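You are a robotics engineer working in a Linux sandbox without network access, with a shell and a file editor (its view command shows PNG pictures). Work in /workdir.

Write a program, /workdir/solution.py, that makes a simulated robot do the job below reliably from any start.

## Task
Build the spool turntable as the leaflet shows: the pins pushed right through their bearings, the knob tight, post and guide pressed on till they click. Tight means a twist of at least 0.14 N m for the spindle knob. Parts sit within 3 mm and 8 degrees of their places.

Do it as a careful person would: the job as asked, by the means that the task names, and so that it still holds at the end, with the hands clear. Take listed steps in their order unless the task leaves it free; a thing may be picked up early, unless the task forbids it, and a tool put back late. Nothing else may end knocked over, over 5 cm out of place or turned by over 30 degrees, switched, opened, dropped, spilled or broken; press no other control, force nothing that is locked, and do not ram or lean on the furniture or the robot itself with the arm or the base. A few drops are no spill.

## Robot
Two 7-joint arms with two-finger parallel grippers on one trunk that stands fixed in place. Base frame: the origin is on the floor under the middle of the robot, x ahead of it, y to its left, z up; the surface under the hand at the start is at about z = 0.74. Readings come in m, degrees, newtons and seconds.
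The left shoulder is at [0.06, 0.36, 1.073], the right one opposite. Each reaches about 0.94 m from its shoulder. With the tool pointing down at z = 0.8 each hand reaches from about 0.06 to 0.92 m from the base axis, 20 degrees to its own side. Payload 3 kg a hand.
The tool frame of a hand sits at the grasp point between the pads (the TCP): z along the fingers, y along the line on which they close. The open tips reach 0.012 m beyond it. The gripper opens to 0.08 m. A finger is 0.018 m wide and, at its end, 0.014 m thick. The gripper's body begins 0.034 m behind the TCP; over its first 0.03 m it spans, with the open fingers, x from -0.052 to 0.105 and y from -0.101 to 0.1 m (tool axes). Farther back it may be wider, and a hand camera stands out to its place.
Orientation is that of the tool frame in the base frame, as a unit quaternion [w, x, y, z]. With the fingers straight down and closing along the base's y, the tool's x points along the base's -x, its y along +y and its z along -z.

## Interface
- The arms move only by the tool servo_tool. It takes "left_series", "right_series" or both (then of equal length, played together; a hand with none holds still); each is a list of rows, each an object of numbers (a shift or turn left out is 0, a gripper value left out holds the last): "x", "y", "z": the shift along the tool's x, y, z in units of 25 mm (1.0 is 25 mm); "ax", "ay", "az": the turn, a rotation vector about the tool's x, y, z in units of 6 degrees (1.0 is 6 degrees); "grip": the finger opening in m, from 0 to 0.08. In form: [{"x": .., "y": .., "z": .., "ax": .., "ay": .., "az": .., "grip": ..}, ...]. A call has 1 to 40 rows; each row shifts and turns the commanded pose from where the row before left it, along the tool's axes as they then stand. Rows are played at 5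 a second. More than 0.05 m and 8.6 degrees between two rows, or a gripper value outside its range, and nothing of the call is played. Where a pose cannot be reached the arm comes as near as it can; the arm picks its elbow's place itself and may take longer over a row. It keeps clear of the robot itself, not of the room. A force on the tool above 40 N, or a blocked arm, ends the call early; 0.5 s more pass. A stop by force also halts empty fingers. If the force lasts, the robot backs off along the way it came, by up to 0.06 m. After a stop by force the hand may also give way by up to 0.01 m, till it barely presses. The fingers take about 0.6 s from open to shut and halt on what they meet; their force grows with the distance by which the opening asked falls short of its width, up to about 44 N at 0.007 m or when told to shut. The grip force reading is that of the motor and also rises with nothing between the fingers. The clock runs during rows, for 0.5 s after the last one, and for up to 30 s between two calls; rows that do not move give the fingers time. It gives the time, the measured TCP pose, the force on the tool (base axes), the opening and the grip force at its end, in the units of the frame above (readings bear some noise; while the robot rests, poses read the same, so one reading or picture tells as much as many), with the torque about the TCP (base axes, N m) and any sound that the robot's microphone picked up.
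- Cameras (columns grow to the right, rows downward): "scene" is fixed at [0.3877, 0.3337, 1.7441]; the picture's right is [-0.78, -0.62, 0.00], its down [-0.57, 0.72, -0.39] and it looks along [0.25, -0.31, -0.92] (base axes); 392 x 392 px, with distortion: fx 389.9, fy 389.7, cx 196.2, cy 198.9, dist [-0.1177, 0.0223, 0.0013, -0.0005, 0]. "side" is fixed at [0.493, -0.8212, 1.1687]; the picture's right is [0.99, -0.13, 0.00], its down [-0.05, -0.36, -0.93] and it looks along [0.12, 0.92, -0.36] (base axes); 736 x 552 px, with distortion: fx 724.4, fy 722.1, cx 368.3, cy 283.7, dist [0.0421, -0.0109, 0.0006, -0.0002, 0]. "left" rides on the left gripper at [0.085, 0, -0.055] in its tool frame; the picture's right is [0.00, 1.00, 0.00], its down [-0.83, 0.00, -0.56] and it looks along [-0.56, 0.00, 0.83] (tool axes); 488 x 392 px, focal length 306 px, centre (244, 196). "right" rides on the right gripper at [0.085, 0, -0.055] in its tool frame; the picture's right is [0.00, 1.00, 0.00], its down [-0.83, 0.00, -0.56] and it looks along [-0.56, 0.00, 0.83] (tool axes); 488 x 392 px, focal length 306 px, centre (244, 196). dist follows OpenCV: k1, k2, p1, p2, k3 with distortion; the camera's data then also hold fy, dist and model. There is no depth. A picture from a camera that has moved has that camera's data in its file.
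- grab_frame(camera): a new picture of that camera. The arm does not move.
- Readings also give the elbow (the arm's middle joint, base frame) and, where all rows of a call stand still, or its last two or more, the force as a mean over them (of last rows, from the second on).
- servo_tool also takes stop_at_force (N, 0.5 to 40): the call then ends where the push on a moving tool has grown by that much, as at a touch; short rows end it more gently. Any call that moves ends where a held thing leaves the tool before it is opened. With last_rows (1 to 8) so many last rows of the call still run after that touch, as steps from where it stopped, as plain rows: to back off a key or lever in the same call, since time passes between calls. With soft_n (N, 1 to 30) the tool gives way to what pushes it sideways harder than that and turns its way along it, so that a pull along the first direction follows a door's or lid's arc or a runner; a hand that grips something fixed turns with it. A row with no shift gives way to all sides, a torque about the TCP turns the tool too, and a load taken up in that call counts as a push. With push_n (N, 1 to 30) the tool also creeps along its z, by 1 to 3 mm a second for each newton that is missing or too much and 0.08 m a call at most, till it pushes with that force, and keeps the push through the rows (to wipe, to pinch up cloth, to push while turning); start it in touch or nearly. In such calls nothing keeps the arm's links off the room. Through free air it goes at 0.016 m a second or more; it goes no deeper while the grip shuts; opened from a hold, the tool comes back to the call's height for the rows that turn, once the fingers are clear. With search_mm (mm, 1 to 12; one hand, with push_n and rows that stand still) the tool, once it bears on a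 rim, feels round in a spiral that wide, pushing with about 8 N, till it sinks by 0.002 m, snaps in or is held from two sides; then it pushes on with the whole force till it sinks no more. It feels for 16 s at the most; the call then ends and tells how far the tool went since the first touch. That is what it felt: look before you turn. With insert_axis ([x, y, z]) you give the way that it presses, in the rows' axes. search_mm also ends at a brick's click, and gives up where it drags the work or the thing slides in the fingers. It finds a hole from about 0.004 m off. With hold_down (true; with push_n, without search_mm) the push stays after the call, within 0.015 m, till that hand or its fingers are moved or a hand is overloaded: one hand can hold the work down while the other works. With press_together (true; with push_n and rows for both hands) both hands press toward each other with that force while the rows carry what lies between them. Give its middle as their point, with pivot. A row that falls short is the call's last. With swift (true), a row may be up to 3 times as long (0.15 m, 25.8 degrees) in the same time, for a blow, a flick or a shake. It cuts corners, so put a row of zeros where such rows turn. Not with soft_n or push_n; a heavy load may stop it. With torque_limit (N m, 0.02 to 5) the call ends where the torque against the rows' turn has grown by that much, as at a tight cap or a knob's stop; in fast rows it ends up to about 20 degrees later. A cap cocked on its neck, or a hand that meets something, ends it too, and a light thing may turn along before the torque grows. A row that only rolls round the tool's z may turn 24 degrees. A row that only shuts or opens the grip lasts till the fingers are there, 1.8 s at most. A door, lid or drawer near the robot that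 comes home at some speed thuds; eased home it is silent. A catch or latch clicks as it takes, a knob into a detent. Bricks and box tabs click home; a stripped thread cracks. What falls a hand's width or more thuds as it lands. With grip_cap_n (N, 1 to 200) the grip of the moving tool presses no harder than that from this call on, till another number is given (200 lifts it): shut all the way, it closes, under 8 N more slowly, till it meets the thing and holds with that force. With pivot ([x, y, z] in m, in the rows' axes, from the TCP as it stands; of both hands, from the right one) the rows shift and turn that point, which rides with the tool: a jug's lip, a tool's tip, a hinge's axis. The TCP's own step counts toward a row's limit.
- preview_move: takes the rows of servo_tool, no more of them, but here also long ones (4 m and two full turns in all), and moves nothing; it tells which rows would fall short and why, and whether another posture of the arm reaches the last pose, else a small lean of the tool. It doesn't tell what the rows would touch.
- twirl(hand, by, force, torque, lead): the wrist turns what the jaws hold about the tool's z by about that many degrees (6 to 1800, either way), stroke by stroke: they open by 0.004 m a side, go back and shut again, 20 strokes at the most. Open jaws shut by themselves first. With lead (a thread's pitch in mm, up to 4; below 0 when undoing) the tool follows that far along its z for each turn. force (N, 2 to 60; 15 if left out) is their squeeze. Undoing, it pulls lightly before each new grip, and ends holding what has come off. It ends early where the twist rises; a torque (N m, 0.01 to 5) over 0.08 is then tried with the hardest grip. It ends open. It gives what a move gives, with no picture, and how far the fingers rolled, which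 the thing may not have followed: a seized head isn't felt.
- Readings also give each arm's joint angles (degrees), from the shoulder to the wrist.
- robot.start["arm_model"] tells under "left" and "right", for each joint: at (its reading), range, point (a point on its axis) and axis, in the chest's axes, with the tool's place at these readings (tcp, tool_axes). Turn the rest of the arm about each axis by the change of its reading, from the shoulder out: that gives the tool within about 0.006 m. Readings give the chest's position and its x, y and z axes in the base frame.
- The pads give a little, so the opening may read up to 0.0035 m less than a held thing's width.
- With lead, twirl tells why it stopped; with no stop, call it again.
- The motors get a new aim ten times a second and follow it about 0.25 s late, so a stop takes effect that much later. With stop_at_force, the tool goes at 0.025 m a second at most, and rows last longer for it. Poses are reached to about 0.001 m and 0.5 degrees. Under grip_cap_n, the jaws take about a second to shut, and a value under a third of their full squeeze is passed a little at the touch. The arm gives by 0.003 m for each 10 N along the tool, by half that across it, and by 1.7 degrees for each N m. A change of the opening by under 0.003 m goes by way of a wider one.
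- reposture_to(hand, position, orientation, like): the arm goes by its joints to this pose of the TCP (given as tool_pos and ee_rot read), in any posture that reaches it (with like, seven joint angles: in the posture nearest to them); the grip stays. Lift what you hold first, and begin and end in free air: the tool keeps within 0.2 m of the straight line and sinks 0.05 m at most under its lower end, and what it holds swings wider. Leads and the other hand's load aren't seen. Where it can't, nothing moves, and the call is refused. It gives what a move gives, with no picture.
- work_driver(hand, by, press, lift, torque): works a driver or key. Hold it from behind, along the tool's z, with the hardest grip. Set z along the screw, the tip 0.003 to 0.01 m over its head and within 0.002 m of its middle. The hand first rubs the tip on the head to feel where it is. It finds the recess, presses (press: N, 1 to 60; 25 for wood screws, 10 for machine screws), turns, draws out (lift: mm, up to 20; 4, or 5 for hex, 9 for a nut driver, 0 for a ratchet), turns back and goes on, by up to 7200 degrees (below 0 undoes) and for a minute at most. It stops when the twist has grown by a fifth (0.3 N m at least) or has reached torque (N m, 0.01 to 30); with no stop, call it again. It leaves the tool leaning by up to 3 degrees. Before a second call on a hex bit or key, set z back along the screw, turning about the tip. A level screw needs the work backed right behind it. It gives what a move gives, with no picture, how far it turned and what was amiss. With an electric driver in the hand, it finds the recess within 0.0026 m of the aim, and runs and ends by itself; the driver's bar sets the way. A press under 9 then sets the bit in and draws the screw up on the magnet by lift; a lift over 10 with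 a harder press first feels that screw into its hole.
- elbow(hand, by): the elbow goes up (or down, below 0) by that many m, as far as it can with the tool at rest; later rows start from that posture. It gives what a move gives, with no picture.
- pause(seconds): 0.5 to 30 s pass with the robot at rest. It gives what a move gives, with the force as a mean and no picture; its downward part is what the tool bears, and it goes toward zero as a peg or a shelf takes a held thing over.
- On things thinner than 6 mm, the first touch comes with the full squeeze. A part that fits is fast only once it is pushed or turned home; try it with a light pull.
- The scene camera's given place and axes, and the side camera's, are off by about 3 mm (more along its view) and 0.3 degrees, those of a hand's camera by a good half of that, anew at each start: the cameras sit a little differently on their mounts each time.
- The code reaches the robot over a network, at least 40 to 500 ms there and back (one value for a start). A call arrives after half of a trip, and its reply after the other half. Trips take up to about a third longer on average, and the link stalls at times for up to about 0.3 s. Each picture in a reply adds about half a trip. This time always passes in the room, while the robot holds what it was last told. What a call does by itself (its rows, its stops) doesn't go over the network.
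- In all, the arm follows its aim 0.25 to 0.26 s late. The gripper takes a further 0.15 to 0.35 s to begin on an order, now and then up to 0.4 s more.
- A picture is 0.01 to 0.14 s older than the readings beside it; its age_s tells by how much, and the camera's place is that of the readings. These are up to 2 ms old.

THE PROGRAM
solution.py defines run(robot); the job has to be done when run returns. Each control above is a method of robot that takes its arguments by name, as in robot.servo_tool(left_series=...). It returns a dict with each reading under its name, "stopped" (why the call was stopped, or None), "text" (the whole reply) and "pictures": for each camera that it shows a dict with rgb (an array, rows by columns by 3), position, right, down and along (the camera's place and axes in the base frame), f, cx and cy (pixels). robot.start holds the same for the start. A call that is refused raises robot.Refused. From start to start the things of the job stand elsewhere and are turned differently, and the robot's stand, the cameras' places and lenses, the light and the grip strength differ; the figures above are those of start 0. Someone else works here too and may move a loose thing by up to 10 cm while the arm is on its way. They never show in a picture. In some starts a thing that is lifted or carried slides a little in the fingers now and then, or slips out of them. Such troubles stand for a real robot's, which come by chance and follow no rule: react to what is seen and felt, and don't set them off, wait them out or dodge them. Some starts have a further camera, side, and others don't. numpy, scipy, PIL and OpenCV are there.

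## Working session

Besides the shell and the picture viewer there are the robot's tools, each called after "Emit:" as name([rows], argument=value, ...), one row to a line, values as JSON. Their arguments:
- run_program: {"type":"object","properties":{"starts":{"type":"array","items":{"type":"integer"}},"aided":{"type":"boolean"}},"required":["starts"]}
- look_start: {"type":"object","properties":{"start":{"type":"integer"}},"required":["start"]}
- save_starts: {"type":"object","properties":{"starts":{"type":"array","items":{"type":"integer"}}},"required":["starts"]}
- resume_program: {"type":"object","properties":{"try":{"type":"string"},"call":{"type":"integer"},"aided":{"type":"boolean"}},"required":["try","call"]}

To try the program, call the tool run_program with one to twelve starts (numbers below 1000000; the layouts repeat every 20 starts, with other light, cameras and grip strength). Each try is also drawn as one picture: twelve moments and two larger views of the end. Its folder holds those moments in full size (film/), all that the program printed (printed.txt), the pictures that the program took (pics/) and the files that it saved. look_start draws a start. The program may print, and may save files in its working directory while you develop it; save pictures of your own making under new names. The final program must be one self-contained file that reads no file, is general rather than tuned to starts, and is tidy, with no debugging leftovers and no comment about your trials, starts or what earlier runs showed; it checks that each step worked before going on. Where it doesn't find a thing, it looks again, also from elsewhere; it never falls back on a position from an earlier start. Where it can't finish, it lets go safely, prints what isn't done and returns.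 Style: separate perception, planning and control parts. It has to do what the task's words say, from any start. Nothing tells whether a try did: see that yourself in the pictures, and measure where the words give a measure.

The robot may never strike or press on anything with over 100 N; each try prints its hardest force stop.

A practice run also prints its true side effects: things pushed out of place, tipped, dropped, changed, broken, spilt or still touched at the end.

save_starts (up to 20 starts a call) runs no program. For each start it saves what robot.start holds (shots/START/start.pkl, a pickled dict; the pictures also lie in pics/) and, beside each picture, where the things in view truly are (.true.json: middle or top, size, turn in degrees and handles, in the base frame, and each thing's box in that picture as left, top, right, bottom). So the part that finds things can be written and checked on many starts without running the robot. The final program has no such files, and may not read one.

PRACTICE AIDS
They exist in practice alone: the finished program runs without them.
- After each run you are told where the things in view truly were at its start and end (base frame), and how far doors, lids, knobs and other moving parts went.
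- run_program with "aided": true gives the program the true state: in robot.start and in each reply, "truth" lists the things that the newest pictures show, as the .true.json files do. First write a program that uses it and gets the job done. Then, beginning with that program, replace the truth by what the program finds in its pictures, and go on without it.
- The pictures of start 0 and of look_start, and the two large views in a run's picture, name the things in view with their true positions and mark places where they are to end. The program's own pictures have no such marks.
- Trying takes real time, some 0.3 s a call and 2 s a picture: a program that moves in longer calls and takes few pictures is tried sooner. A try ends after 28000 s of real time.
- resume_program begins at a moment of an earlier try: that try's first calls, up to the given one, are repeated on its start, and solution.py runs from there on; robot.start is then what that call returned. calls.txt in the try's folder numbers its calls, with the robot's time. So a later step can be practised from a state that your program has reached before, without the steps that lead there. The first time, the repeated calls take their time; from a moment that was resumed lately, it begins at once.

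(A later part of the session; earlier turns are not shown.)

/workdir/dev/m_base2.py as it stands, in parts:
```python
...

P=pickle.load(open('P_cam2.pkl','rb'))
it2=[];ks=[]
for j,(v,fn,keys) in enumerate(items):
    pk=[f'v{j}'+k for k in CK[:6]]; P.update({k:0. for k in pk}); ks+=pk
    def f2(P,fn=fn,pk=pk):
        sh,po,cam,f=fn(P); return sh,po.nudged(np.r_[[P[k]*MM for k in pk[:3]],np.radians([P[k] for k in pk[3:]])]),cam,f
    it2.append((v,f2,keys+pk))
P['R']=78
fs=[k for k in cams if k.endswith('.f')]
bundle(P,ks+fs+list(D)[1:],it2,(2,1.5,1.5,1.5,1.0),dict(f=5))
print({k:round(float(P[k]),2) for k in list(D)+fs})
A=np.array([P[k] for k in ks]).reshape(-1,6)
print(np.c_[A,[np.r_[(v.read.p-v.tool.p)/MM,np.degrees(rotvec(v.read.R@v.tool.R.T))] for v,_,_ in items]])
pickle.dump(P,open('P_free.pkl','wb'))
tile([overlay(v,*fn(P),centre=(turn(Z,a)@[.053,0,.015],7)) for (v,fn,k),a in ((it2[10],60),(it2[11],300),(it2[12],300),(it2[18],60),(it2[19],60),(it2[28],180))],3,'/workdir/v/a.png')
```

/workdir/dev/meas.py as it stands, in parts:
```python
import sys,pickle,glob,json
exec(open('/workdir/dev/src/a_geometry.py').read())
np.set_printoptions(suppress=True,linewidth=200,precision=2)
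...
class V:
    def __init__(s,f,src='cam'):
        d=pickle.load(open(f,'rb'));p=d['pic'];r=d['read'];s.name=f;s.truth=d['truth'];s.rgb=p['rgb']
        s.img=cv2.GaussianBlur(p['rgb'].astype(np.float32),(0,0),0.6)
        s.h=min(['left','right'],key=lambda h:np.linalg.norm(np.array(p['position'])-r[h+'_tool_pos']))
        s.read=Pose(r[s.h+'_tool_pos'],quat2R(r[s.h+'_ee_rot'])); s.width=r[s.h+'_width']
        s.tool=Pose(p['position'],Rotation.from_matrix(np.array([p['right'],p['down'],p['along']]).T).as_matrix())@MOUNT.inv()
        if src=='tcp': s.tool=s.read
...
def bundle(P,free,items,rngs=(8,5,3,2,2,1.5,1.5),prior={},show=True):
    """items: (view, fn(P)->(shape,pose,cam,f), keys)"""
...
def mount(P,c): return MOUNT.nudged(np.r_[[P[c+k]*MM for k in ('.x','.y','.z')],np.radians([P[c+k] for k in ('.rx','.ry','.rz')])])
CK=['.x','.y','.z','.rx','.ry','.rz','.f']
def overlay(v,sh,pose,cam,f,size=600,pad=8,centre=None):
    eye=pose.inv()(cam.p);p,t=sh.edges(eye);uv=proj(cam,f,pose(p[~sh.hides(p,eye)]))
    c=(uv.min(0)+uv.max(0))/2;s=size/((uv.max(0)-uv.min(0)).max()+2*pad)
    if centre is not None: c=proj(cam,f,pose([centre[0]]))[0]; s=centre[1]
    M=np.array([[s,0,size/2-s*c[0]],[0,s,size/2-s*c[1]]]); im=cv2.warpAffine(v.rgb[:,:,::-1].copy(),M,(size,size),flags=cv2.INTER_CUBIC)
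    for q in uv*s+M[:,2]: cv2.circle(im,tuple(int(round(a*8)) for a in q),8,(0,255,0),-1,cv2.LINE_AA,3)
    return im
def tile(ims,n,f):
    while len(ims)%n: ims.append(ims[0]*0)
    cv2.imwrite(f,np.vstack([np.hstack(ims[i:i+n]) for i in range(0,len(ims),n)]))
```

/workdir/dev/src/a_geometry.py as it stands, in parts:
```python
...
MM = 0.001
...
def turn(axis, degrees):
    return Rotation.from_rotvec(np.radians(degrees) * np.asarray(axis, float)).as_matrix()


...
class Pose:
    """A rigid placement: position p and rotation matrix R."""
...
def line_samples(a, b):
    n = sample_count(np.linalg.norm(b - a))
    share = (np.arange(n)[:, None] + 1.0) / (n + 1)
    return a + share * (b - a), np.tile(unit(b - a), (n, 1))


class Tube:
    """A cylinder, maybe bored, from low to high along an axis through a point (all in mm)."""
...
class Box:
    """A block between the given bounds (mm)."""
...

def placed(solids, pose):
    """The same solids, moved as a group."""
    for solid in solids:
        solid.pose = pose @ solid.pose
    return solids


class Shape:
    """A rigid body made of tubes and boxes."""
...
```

View /workdir/v/a.png

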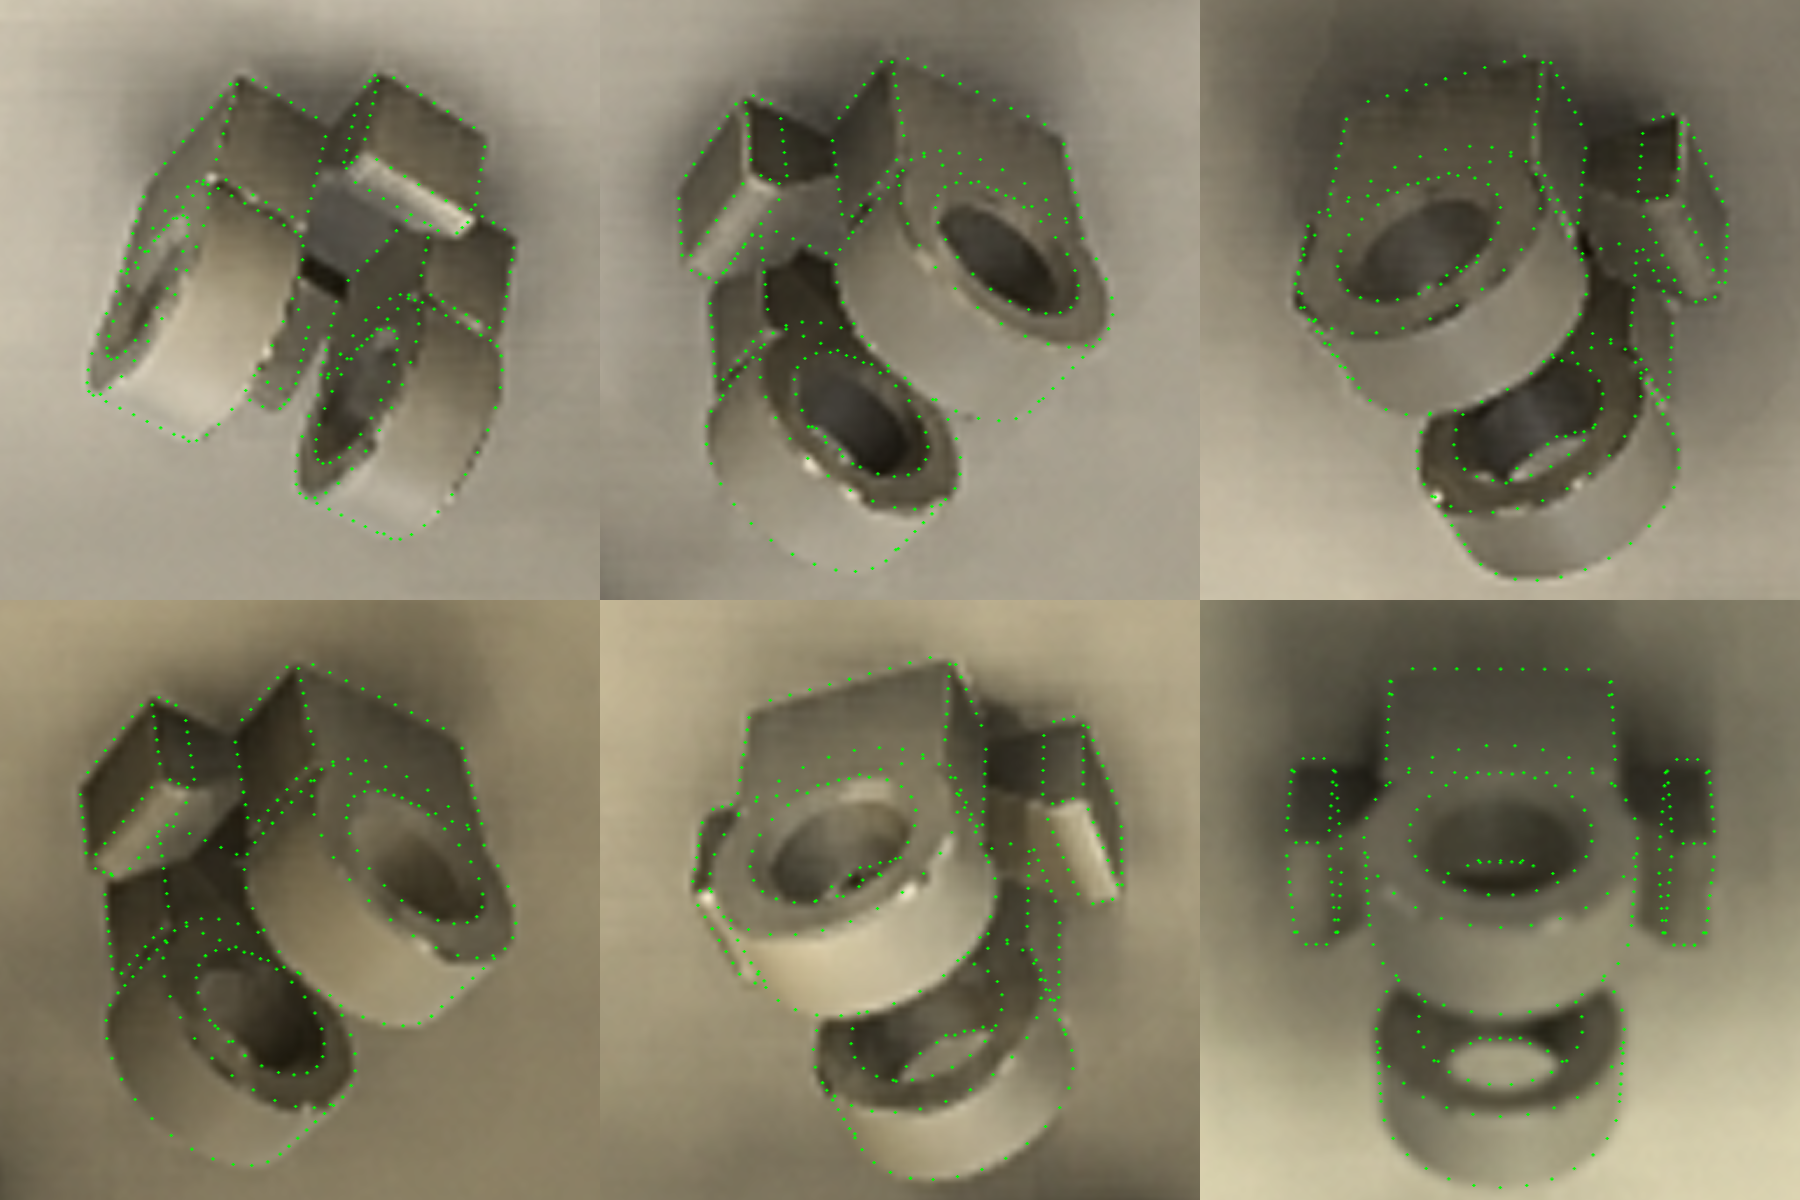

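```bash
cd /workdir/dev; python3 - <<'E'
s=open('src/a_geometry.py').read()
s=s.replace('''def placed(''','''class Wire:
    """A bare straight edge between two points (mm)."""

    def __init__(self, a, b):
        self.ends, self.pose = np.array([a, b], float) * MM, Pose()

    def edges(self, eye):
        return [line_samples(*self.ends)]

    def blocks(self, origin, direction, grow):
        return np.zeros(len(origin), bool)

    def hull(self):
        return self.ends


def placed(''')
open('src/a_geometry.py','w').write(s)
s=open('m_base.py').read()
s=s[:s.index('pr=dict')]
s+='''
P=pickle.load(open('P_cam2.pkl','rb'))
for k in cams:
    if k.endswith('.f'): P[k]=0.
P['R']=77.9
F=dict(fx=8.75,ftip=10.,ftop=-8.,fin=-1.,fpad=8.,fout=13.5)
def fshape(P,w):
    d=type('d',(),P); S=[]
    for s in (-1,1):
        y=lambda k:s*(w+k)
        S+=[Wire((d.fx,y(1),d.ftip),(d.fx,y(8),d.ftip)),Wire((d.fx,y(1),d.ftip),(d.fx,y(12),d.ftip)),Wire((d.fx,y(d.fpad),d.ftip),(d.fx,y(d.fpad),d.ftop)),Wire((d.fx,y(d.fout),d.ftip),(d.fx,y(d.fout),d.ftop)),
            Wire((d.fx,y(0),d.ftop),(d.fx,y(8),d.ftop)),Wire((-d.fx,y(0),d.ftop),(-d.fx,y(8),d.ftop)),Wire((-d.fx,y(d.fin),d.ftop),(-d.fx,y(d.fin),d.ftop+6))]
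    return Shape(S)
P.update(F); fit=[]
for v,fn,keys in items:
    c=keys[-1][:-2]
    def f2(P,v=v,c=c): return fshape(P,40),Pose(),mount(P,c),306
    f2.finger=1; fit.append((v,f2,list(F)+keys[-7:]))
bundle(P,list(F),fit,(8,5,3,2))
print({k:round(float(P[k]),2) for k in F})
cm=[k for k in cams if not k.endswith('.f')]
bundle(P,list(F)+cm+poses+list(D)[1:],fit*3+items,(4,3,2,1.5,1.5),dict(rx=.3,ry=.3,rz=.3))
print({k:round(float(P[k]),2) for k in list(F)+list(D)}); print(np.array([P[k] for k in cams]).reshape(-1,7)); print(np.array([P[k] for k in poses]).reshape(-1,4))
pickle.dump(P,open('P_fing.pkl','wb'))
tile([overlay(v,*fn(P),centre=([0,.045,0.],6)) for (v,fn,k) in (fit[7],fit[15],fit[23])],3,'/workdir/v/a.png')
'''
open('m_fing.py','w').write(s)
E
export OMP_NUM_THREADS=1; python3 m_fing.py cam | tail -12 | cut -c1-420
```

```text
med res 0.5 [1.07, 1.06, 1.01, 0.93, 0.98, 1.02, 1.08, 1.01, 0.4, 0.46, 0.55, 0.5, 0.55, 0.46, 0.41, 0.43, 0.48, 0.34, 0.29, 0.37, 0.36, 0.42, 0.28, 0.44, 0.56, 0.53, 0.62, 0.35, 0.55, 0.56, 0.59, 0.5]
{'fx': 6.34, 'ftip': 11.23, 'ftop': -7.02, 'fin': -1.1, 'fpad': 10.7, 'fout': 15.76}
med res 0.332 [0.23, 0.2, 0.16, 0.19, 0.18, 0.19, 0.24, 0.17, 0.24, 0.23, 0.21, 0.18, 0.32, 0.22, 0.38, 0.18, 0.22, 0.17, 0.15, 0.14, 0.18, 0.19, 0.25, 0.18, 0.26, 0.12, 0.12, 0.24, 0.13, 0.14, 0.27, 0.17, 0.23, 0.2, 0.16, 0.19, 0.18, 0.19, 0.24, 0.17, 0.24, 0.23, 0.21, 0.18, 0.32, 0.22, 0.38, 0.18, 0.22, 0.17, 0.15, 0.14, 0.18, 0.19, 0.25, 0.18, 0.26, 0.12, 0.12, 0.24, 0.13, 0.14, 0.27, 0.17, 0.23, 0.2, 0.16, 0.19, 
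{'fx': 6.17, 'ftip': 11.24, 'ftop': -7.24, 'fin': -1.01, 'fpad': 11.1, 'fout': 16.18, 'R': 77.9, 'aw': 15.85, 'al': 137.99, 'sx': 122.04, 'sr': 10.85, 'sb': 4.94, 'sh': 18.98, 'br': 8.82, 'bh': 28.64, 'pr': 3.76, 'ph': 61.95, 'fr': 52.06, 'gap': 4.1, 'ct': 6.27, 'cr': 7.34, 'cz': 20.26, 'cb': 4.9, 'cb2': 4.87, 'cw': 6.32, 'kh': 13.69, 'ko': 12.44, 'kw': 3.99}
[[ 0.6  -0.89  5.15 -0.05  0.19  0.26  0.  ]
 [-0.8   0.53 -1.23  0.07 -0.07  0.02  0.  ]
 [ 1.72 -0.9  -1.46  0.09 -0.17  0.15  0.  ]
 [ 0.49 -0.56  0.52 -0.    0.09 -0.25  0.  ]]
[[509.5   -4.01 741.68  29.58]
 [638.4   13.61 741.57 167.69]
 [459.44  74.2  741.76  91.73]
 [577.97  89.28 741.59 -89.97]]
```

View /workdir/v/a.png

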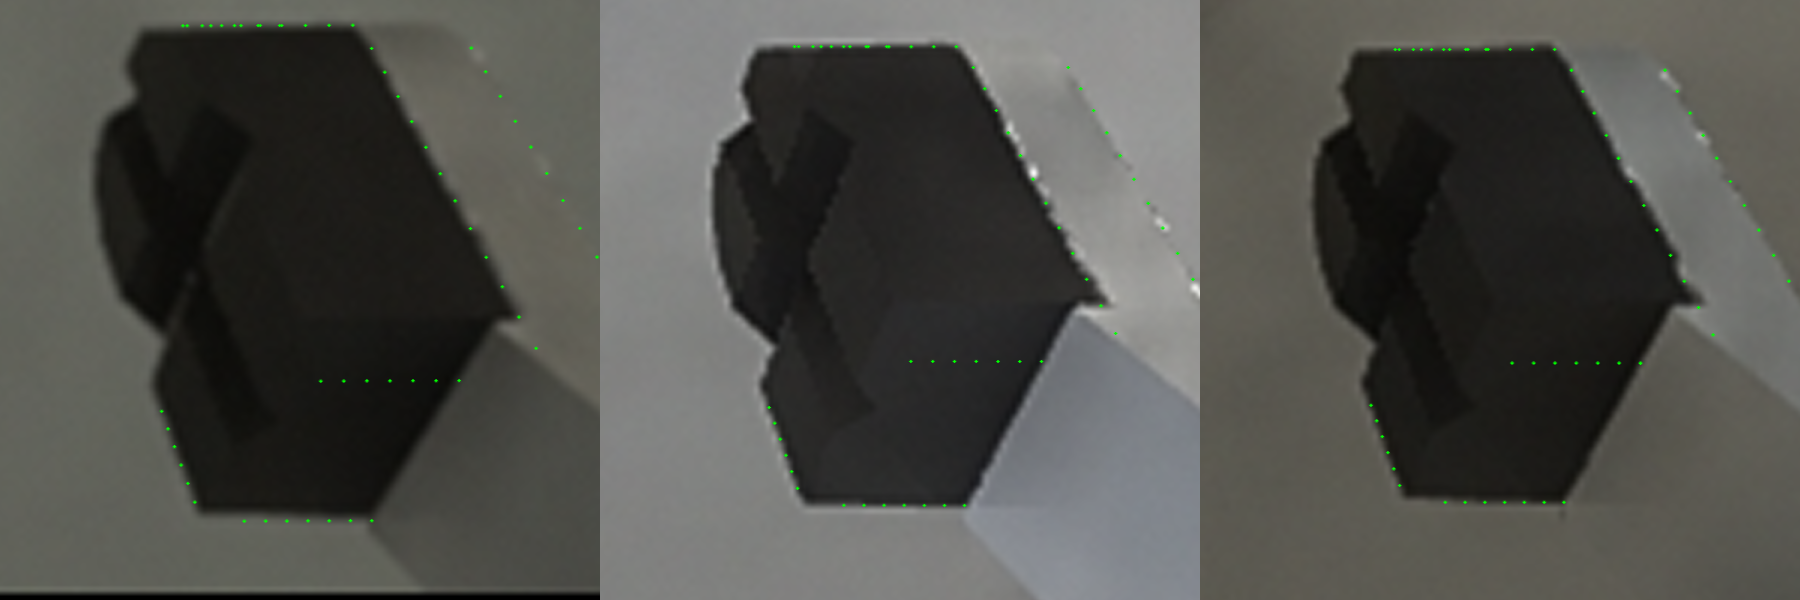

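```bash
cd /workdir/dev; sed -i 's/F=dict(fx=8.75,ftip=10.,ftop=-8.,fin=-1.,fpad=8.,fout=13.5)/F=dict(fx=8.7,ftip=9.1,ftop=-5.9,fin=0.,fpad=9.5,fout=14.4)/' m_fing.py; sed -i "s/p\['rgb'\].astype(np.float32),(0,0),0.6)/(128*(p['rgb']\/128.)**float(os.environ.get('G',1))).astype(np.float32),(0,0),0.6)/; s/^import sys,/import os,sys,/; s/,\[round(float(np.median(np.abs(j\[1\].*$/)/" meas.py
export OMP_NUM_THREADS=1; (G=2.0 python3 m_fing.py cam > /tmp/o.txt &) ; sleep 3; python3 m_fing.py cam | tail -12 | head -8; tail -12 /tmp/o.txt | head -8
```

```text
med res 0.574
{'fx': 8.73, 'ftip': 9.25, 'ftop': -5.71, 'fin': -0.09, 'fpad': 9.18, 'fout': 14.07}
med res 0.323
{'fx': 8.83, 'ftip': 9.1, 'ftop': -5.83, 'fin': 0.12, 'fpad': 9.38, 'fout': 14.28, 'R': 77.9, 'aw': 15.85, 'al': 137.99, 'sx': 122.04, 'sr': 10.85, 'sb': 4.95, 'sh': 18.98, 'br': 8.82, 'bh': 28.63, 'pr': 3.76, 'ph': 61.96, 'fr': 52.06, 'gap': 4.1, 'ct': 6.26, 'cr': 7.34, 'cz': 20.26, 'cb': 4.9, 'cb2': 4.87, 'cw': 6.32, 'kh': 13.69, 'ko': 12.44, 'kw': 3.99}
[[ 0.55 -0.88  5.12 -0.05  0.21  0.26  0.  ]
 [-0.74  0.36 -1.22  0.05 -0.08 -0.05  0.  ]
 [ 1.66 -0.96 -1.48  0.09 -0.15  0.11  0.  ]
 [ 0.5  -0.52  0.55 -0.    0.09 -0.23  0.  ]]
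med res 0.534
{'fx': 8.72, 'ftip': 9.33, 'ftop': -5.78, 'fin': -0.15, 'fpad': 9.26, 'fout': 14.06}
med res 0.31
{'fx': 8.86, 'ftip': 9.13, 'ftop': -5.92, 'fin': 0.13, 'fpad': 9.51, 'fout': 14.34, 'R': 77.9, 'aw': 15.77, 'al': 138.1, 'sx': 122.25, 'sr': 10.84, 'sb': 5.16, 'sh': 18.94, 'br': 8.88, 'bh': 28.74, 'pr': 3.81, 'ph': 61.93, 'fr': 52.12, 'gap': 4.16, 'ct': 6.23, 'cr': 7.35, 'cz': 20.26, 'cb': 4.9, 'cb2': 4.89, 'cw': 6.38, 'kh': 13.75, 'ko': 12.51, 'kw': 3.98}
[[ 0.67 -0.9   4.99 -0.05  0.2   0.26  0.  ]
 [-0.58  0.31 -1.34  0.05 -0.1  -0.07  0.  ]
 [ 1.83 -0.98 -1.57  0.09 -0.17  0.1   0.  ]
 [ 0.59 -0.52  0.41 -0.01  0.09 -0.22  0.  ]]
```

View /workdir/v/a.png

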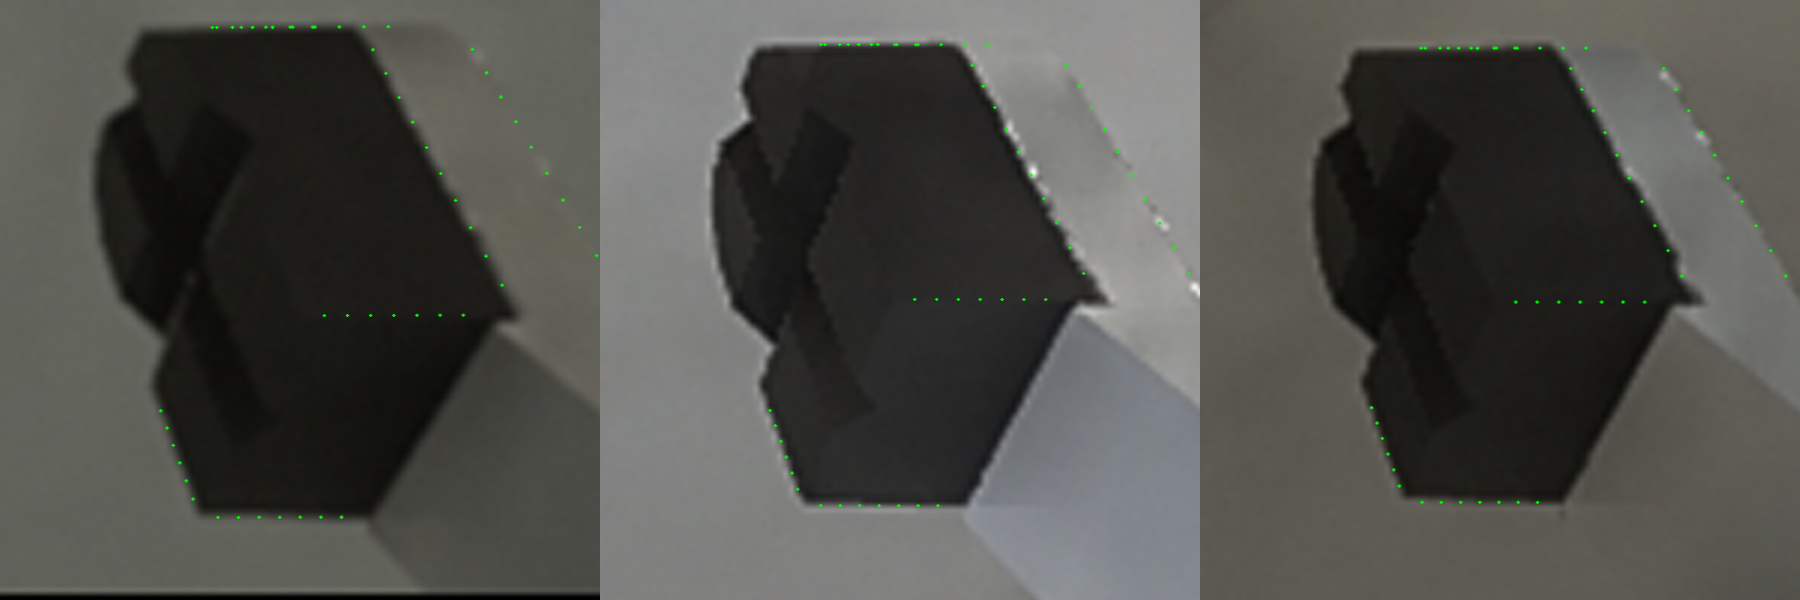

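```bash
cd /workdir/dev; cat > m_parts.py <<'E'
from meas import *
from functools import lru_cache
P0=pickle.load(open('P_fing.pkl','rb'))
exec(open('m_fing.py').read().split("F=dict(")[1].split('\n',1)[1].split('P.update(F)')[0])
RUNS=['004_start3','004_start5','004_start8','004_start9']
for r in RUNS:
    c=r[-1]+'right'; vs=[V(f) for f in glob.glob(f'/workdir/runs/{r}/R_*.pkl')]; P0.update({c+k:0. for k in CK})
    def f2(P): return fshape(P,40),Pose(),mount(P,c),306
    f2.finger=1; ks=[c+k for k in CK[:6]]
    bundle(P0,ks,[(v,f2,ks) for v in vs],(12,10,8,5,3,2,1.5),dict(rx=.15,ry=.15,rz=.15)); print(c,np.array([P0[k] for k in ks]))
def knob(d): return [Tube(d.r,0,d.h,d.b)]+[b for a in range(0,360,45) for b in placed([Box((d.r-1,d.R),(-d.w,d.w),(0,d.h))],Pose(R=turn(Z,a+d.a)))]
M=dict(
 pin=('axle pin',1,dict(h=7,l=14,r=3.8,L=20),lambda d:[Box((-d.l,0),(-d.h,d.h),(-d.h,d.h)),Tube(d.r,0,d.L,axis=X)],lambda t:(np.array(t['centre'])+turn(Z,t['yaw'])@[.0035,0,0],t['yaw']+180)),
 bear=('ball bearing',1,dict(R=11,h=3.5,b=4,r1=9.3,r0=6),lambda d:[Tube(d.R,-d.h,d.h,d.b,axis=Y),Tube(d.r1,-d.h,d.h,d.r0,axis=Y)],lambda t:(t['centre'],t['yaw'])),
 flat=('ball bearing',3,dict(R=11,h=3.5,b=4,r1=9.3,r0=6),lambda d:[Tube(d.R,-d.h,d.h,d.b),Tube(d.r1,-d.h,d.h,d.r0)],lambda t:(t['centre'],t['yaw'])),
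 post=('guide post',0,dict(R=7.3,a=12,b=51,r=5,h=62),lambda d:[Tube(d.R,d.a,d.b),Tube(d.r,d.b,d.h)],None),
 guide=('filament guide',0,dict(R=9.3,h=17,r=8.5,z=23.5,w=4,b=4),lambda d:[Tube(d.R,0,d.h),Tube(d.r,-d.w,d.w,d.b,at=(0,0,d.z),axis=X)],None),
 collar=('spool collar',0,dict(R=25.3,h=14,b=18),lambda d:[Tube(d.R,0,d.h,d.b)],None),
 knob=('spindle knob',0,dict(r=12.5,R=14.8,h=13,b=4,w=2.5,a=0),knob,None),
 platter=('spool platter',0,dict(R=80,t=4,r=40,hr=17,h=20,pb=12,b=5,ph=13),lambda d:[Tube(d.R,0,d.t,d.r,rims=(1,)),Tube(d.hr,d.ph,d.h,d.pb),Tube(d.hr,d.t,d.ph,d.b)],None))
ims=[]
for nm,(name,j,D,mk,init) in M.items():
    P=dict(P0);P.update(D);items=[];poses=[];tr=[]
    shape=lru_cache(100)(lambda vals:Shape(mk(type('d',(),dict(zip(D,vals))))))
    for r in RUNS:
        T={}
        st=pickle.load(open(f'/workdir/shots/{r[-1]}/start.pkl','rb'))
        for cam in ('scene','side'):
            c=[t for t in json.load(open(f'/workdir/shots/{r[-1]}/pics/000_{cam}.true.json'))['things'] if t['name']==name]
            if len(c)>j: t=c[j];break
        p,yaw=init(t) if init else (t['centre'][:2]+[t['foot_top_z'][0]],t['yaw'])
        pk=[r+k for k in ('px','py','pz','pyaw')]; P.update(zip(pk,[p[0]*1000,p[1]*1000,p[2]*1000,yaw])); tr.append([P[k] for k in pk]); poses+=pk
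        for f in sorted(glob.glob(f'/workdir/runs/{r}/?_{nm}?.pkl')):
            v=V(f);c=r[-1]+v.h
            def fn(P,v=v,c=c,pk=pk): return shape(tuple(P[k] for k in D)),Pose([P[k]*MM for k in pk[:3]],turn(Z,P[pk[3]])),v.tool@mount(P,c),306
            items.append((v,fn,list(D)+pk))
    bundle(P,poses,items,(10,8,6,4,3,2),show=False)
    fixed={'post':['b'],'platter':['h'],'knob':['a']}.get(nm,[])
    bundle(P,poses+[k for k in D if k not in fixed],items,(3,2,2,1.5,1.5),show=False)
    print(nm,{k:round(float(P[k]),2) for k in D},*(np.array([P[k] for k in poses]).reshape(-1,4)-tr).round(1))
    ims+=[overlay(v,*fn(P),size=400) for v,fn,k in items[2:4]]
tile(ims,4,'/workdir/v/a.png')
E
export OMP_NUM_THREADS=1; python3 m_parts.py
```

```text
med res 0.129
3right [ 0.38  1.03 -0.63 -0.18  0.   -0.08]
med res 0.218
5right [-1.22  1.17  0.72 -0.04  0.1   0.02]
med res 0.163
8right [-0.92 -0.54  0.38 -0.   -0.01 -0.08]
med res 0.165
9right [ 0.48  1.34 -0.81 -0.11  0.23 -0.09]
pin {'h': 6.6, 'l': 13.35, 'r': 3.76, 'L': 20.21} [ 0.2 -0.2  0.   0.2] [ 0.3 -0.9  0.1  0.2] [-0.5 -1.   0.1 -0.5] [-0.6 -0.7  0.4 -0.3]
bear {'R': 10.84, 'h': 3.54, 'b': 4.57, 'r1': 9.46, 'r0': 5.56} [ 1.3  0.1 -0.   5.3] [ 1.2 -1.3 -0.6 -0. ] [-0.2 -0.9  0.2  4.7] [-0.4 -0.8  0.2  2.2]
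flat {'R': 10.82, 'h': 3.44, 'b': 4.24, 'r1': 9.24, 'r0': 5.75} [ 1.2 -0.4  0.1  0. ] [ 0.6 -1.6 -0.3  0. ] [ 0.7 -1.   0.2  0. ] [-0.2 -0.2  0.4  0. ]
post {'R': 7.53, 'a': 14.48, 'b': 51.0, 'r': 4.97, 'h': 62.94} [ 1.4  0.6 -1.1 -0. ] [ 0.4 -0.9 -1.4 -0. ] [ 0.4 -1.1 -1.3 -0. ] [ 0.2 -1.3 -1.2 -0. ]
guide {'R': 9.4, 'h': 16.4, 'r': 8.87, 'z': 23.13, 'w': 3.83, 'b': 4.71} [1.6 0.5 0.5 0.2] [ 0.8 -1.4  0.  -0.2] [ 0.8 -0.7  0.3 -0.8] [-0.3 -0.9  0.   0.3]
collar {'R': 25.49, 'h': 13.23, 'b': 18.82} [-0.   0.5  0.5 -0. ] [ 0.3 -0.2  0.4 -0. ] [ 0.1  0.5  0.8 -0. ] [-0.2 -0.2  0.2 -0. ]
knob {'r': 13.15, 'R': 14.77, 'h': 12.88, 'b': 4.16, 'w': 2.73, 'a': 0.0} [ 0.1  0.6 -0.   9.2] [-0.2 -0.   0.1  8.7] [0.3 0.8 0.6 9. ] [ 0.  -0.  -0.1  8.9]
platter {'R': 80.09, 't': 4.84, 'r': 39.23, 'hr': 17.88, 'h': 20.0, 'pb': 12.37, 'b': 5.65, 'ph': 14.46} [ 0.2  0.4 -0.1  0. ] [ 0.1 -0.1 -0.3 -0.2] [0.2 0.4 0.2 0.1] [-0.  -0.2 -0.2 -0.2]
```

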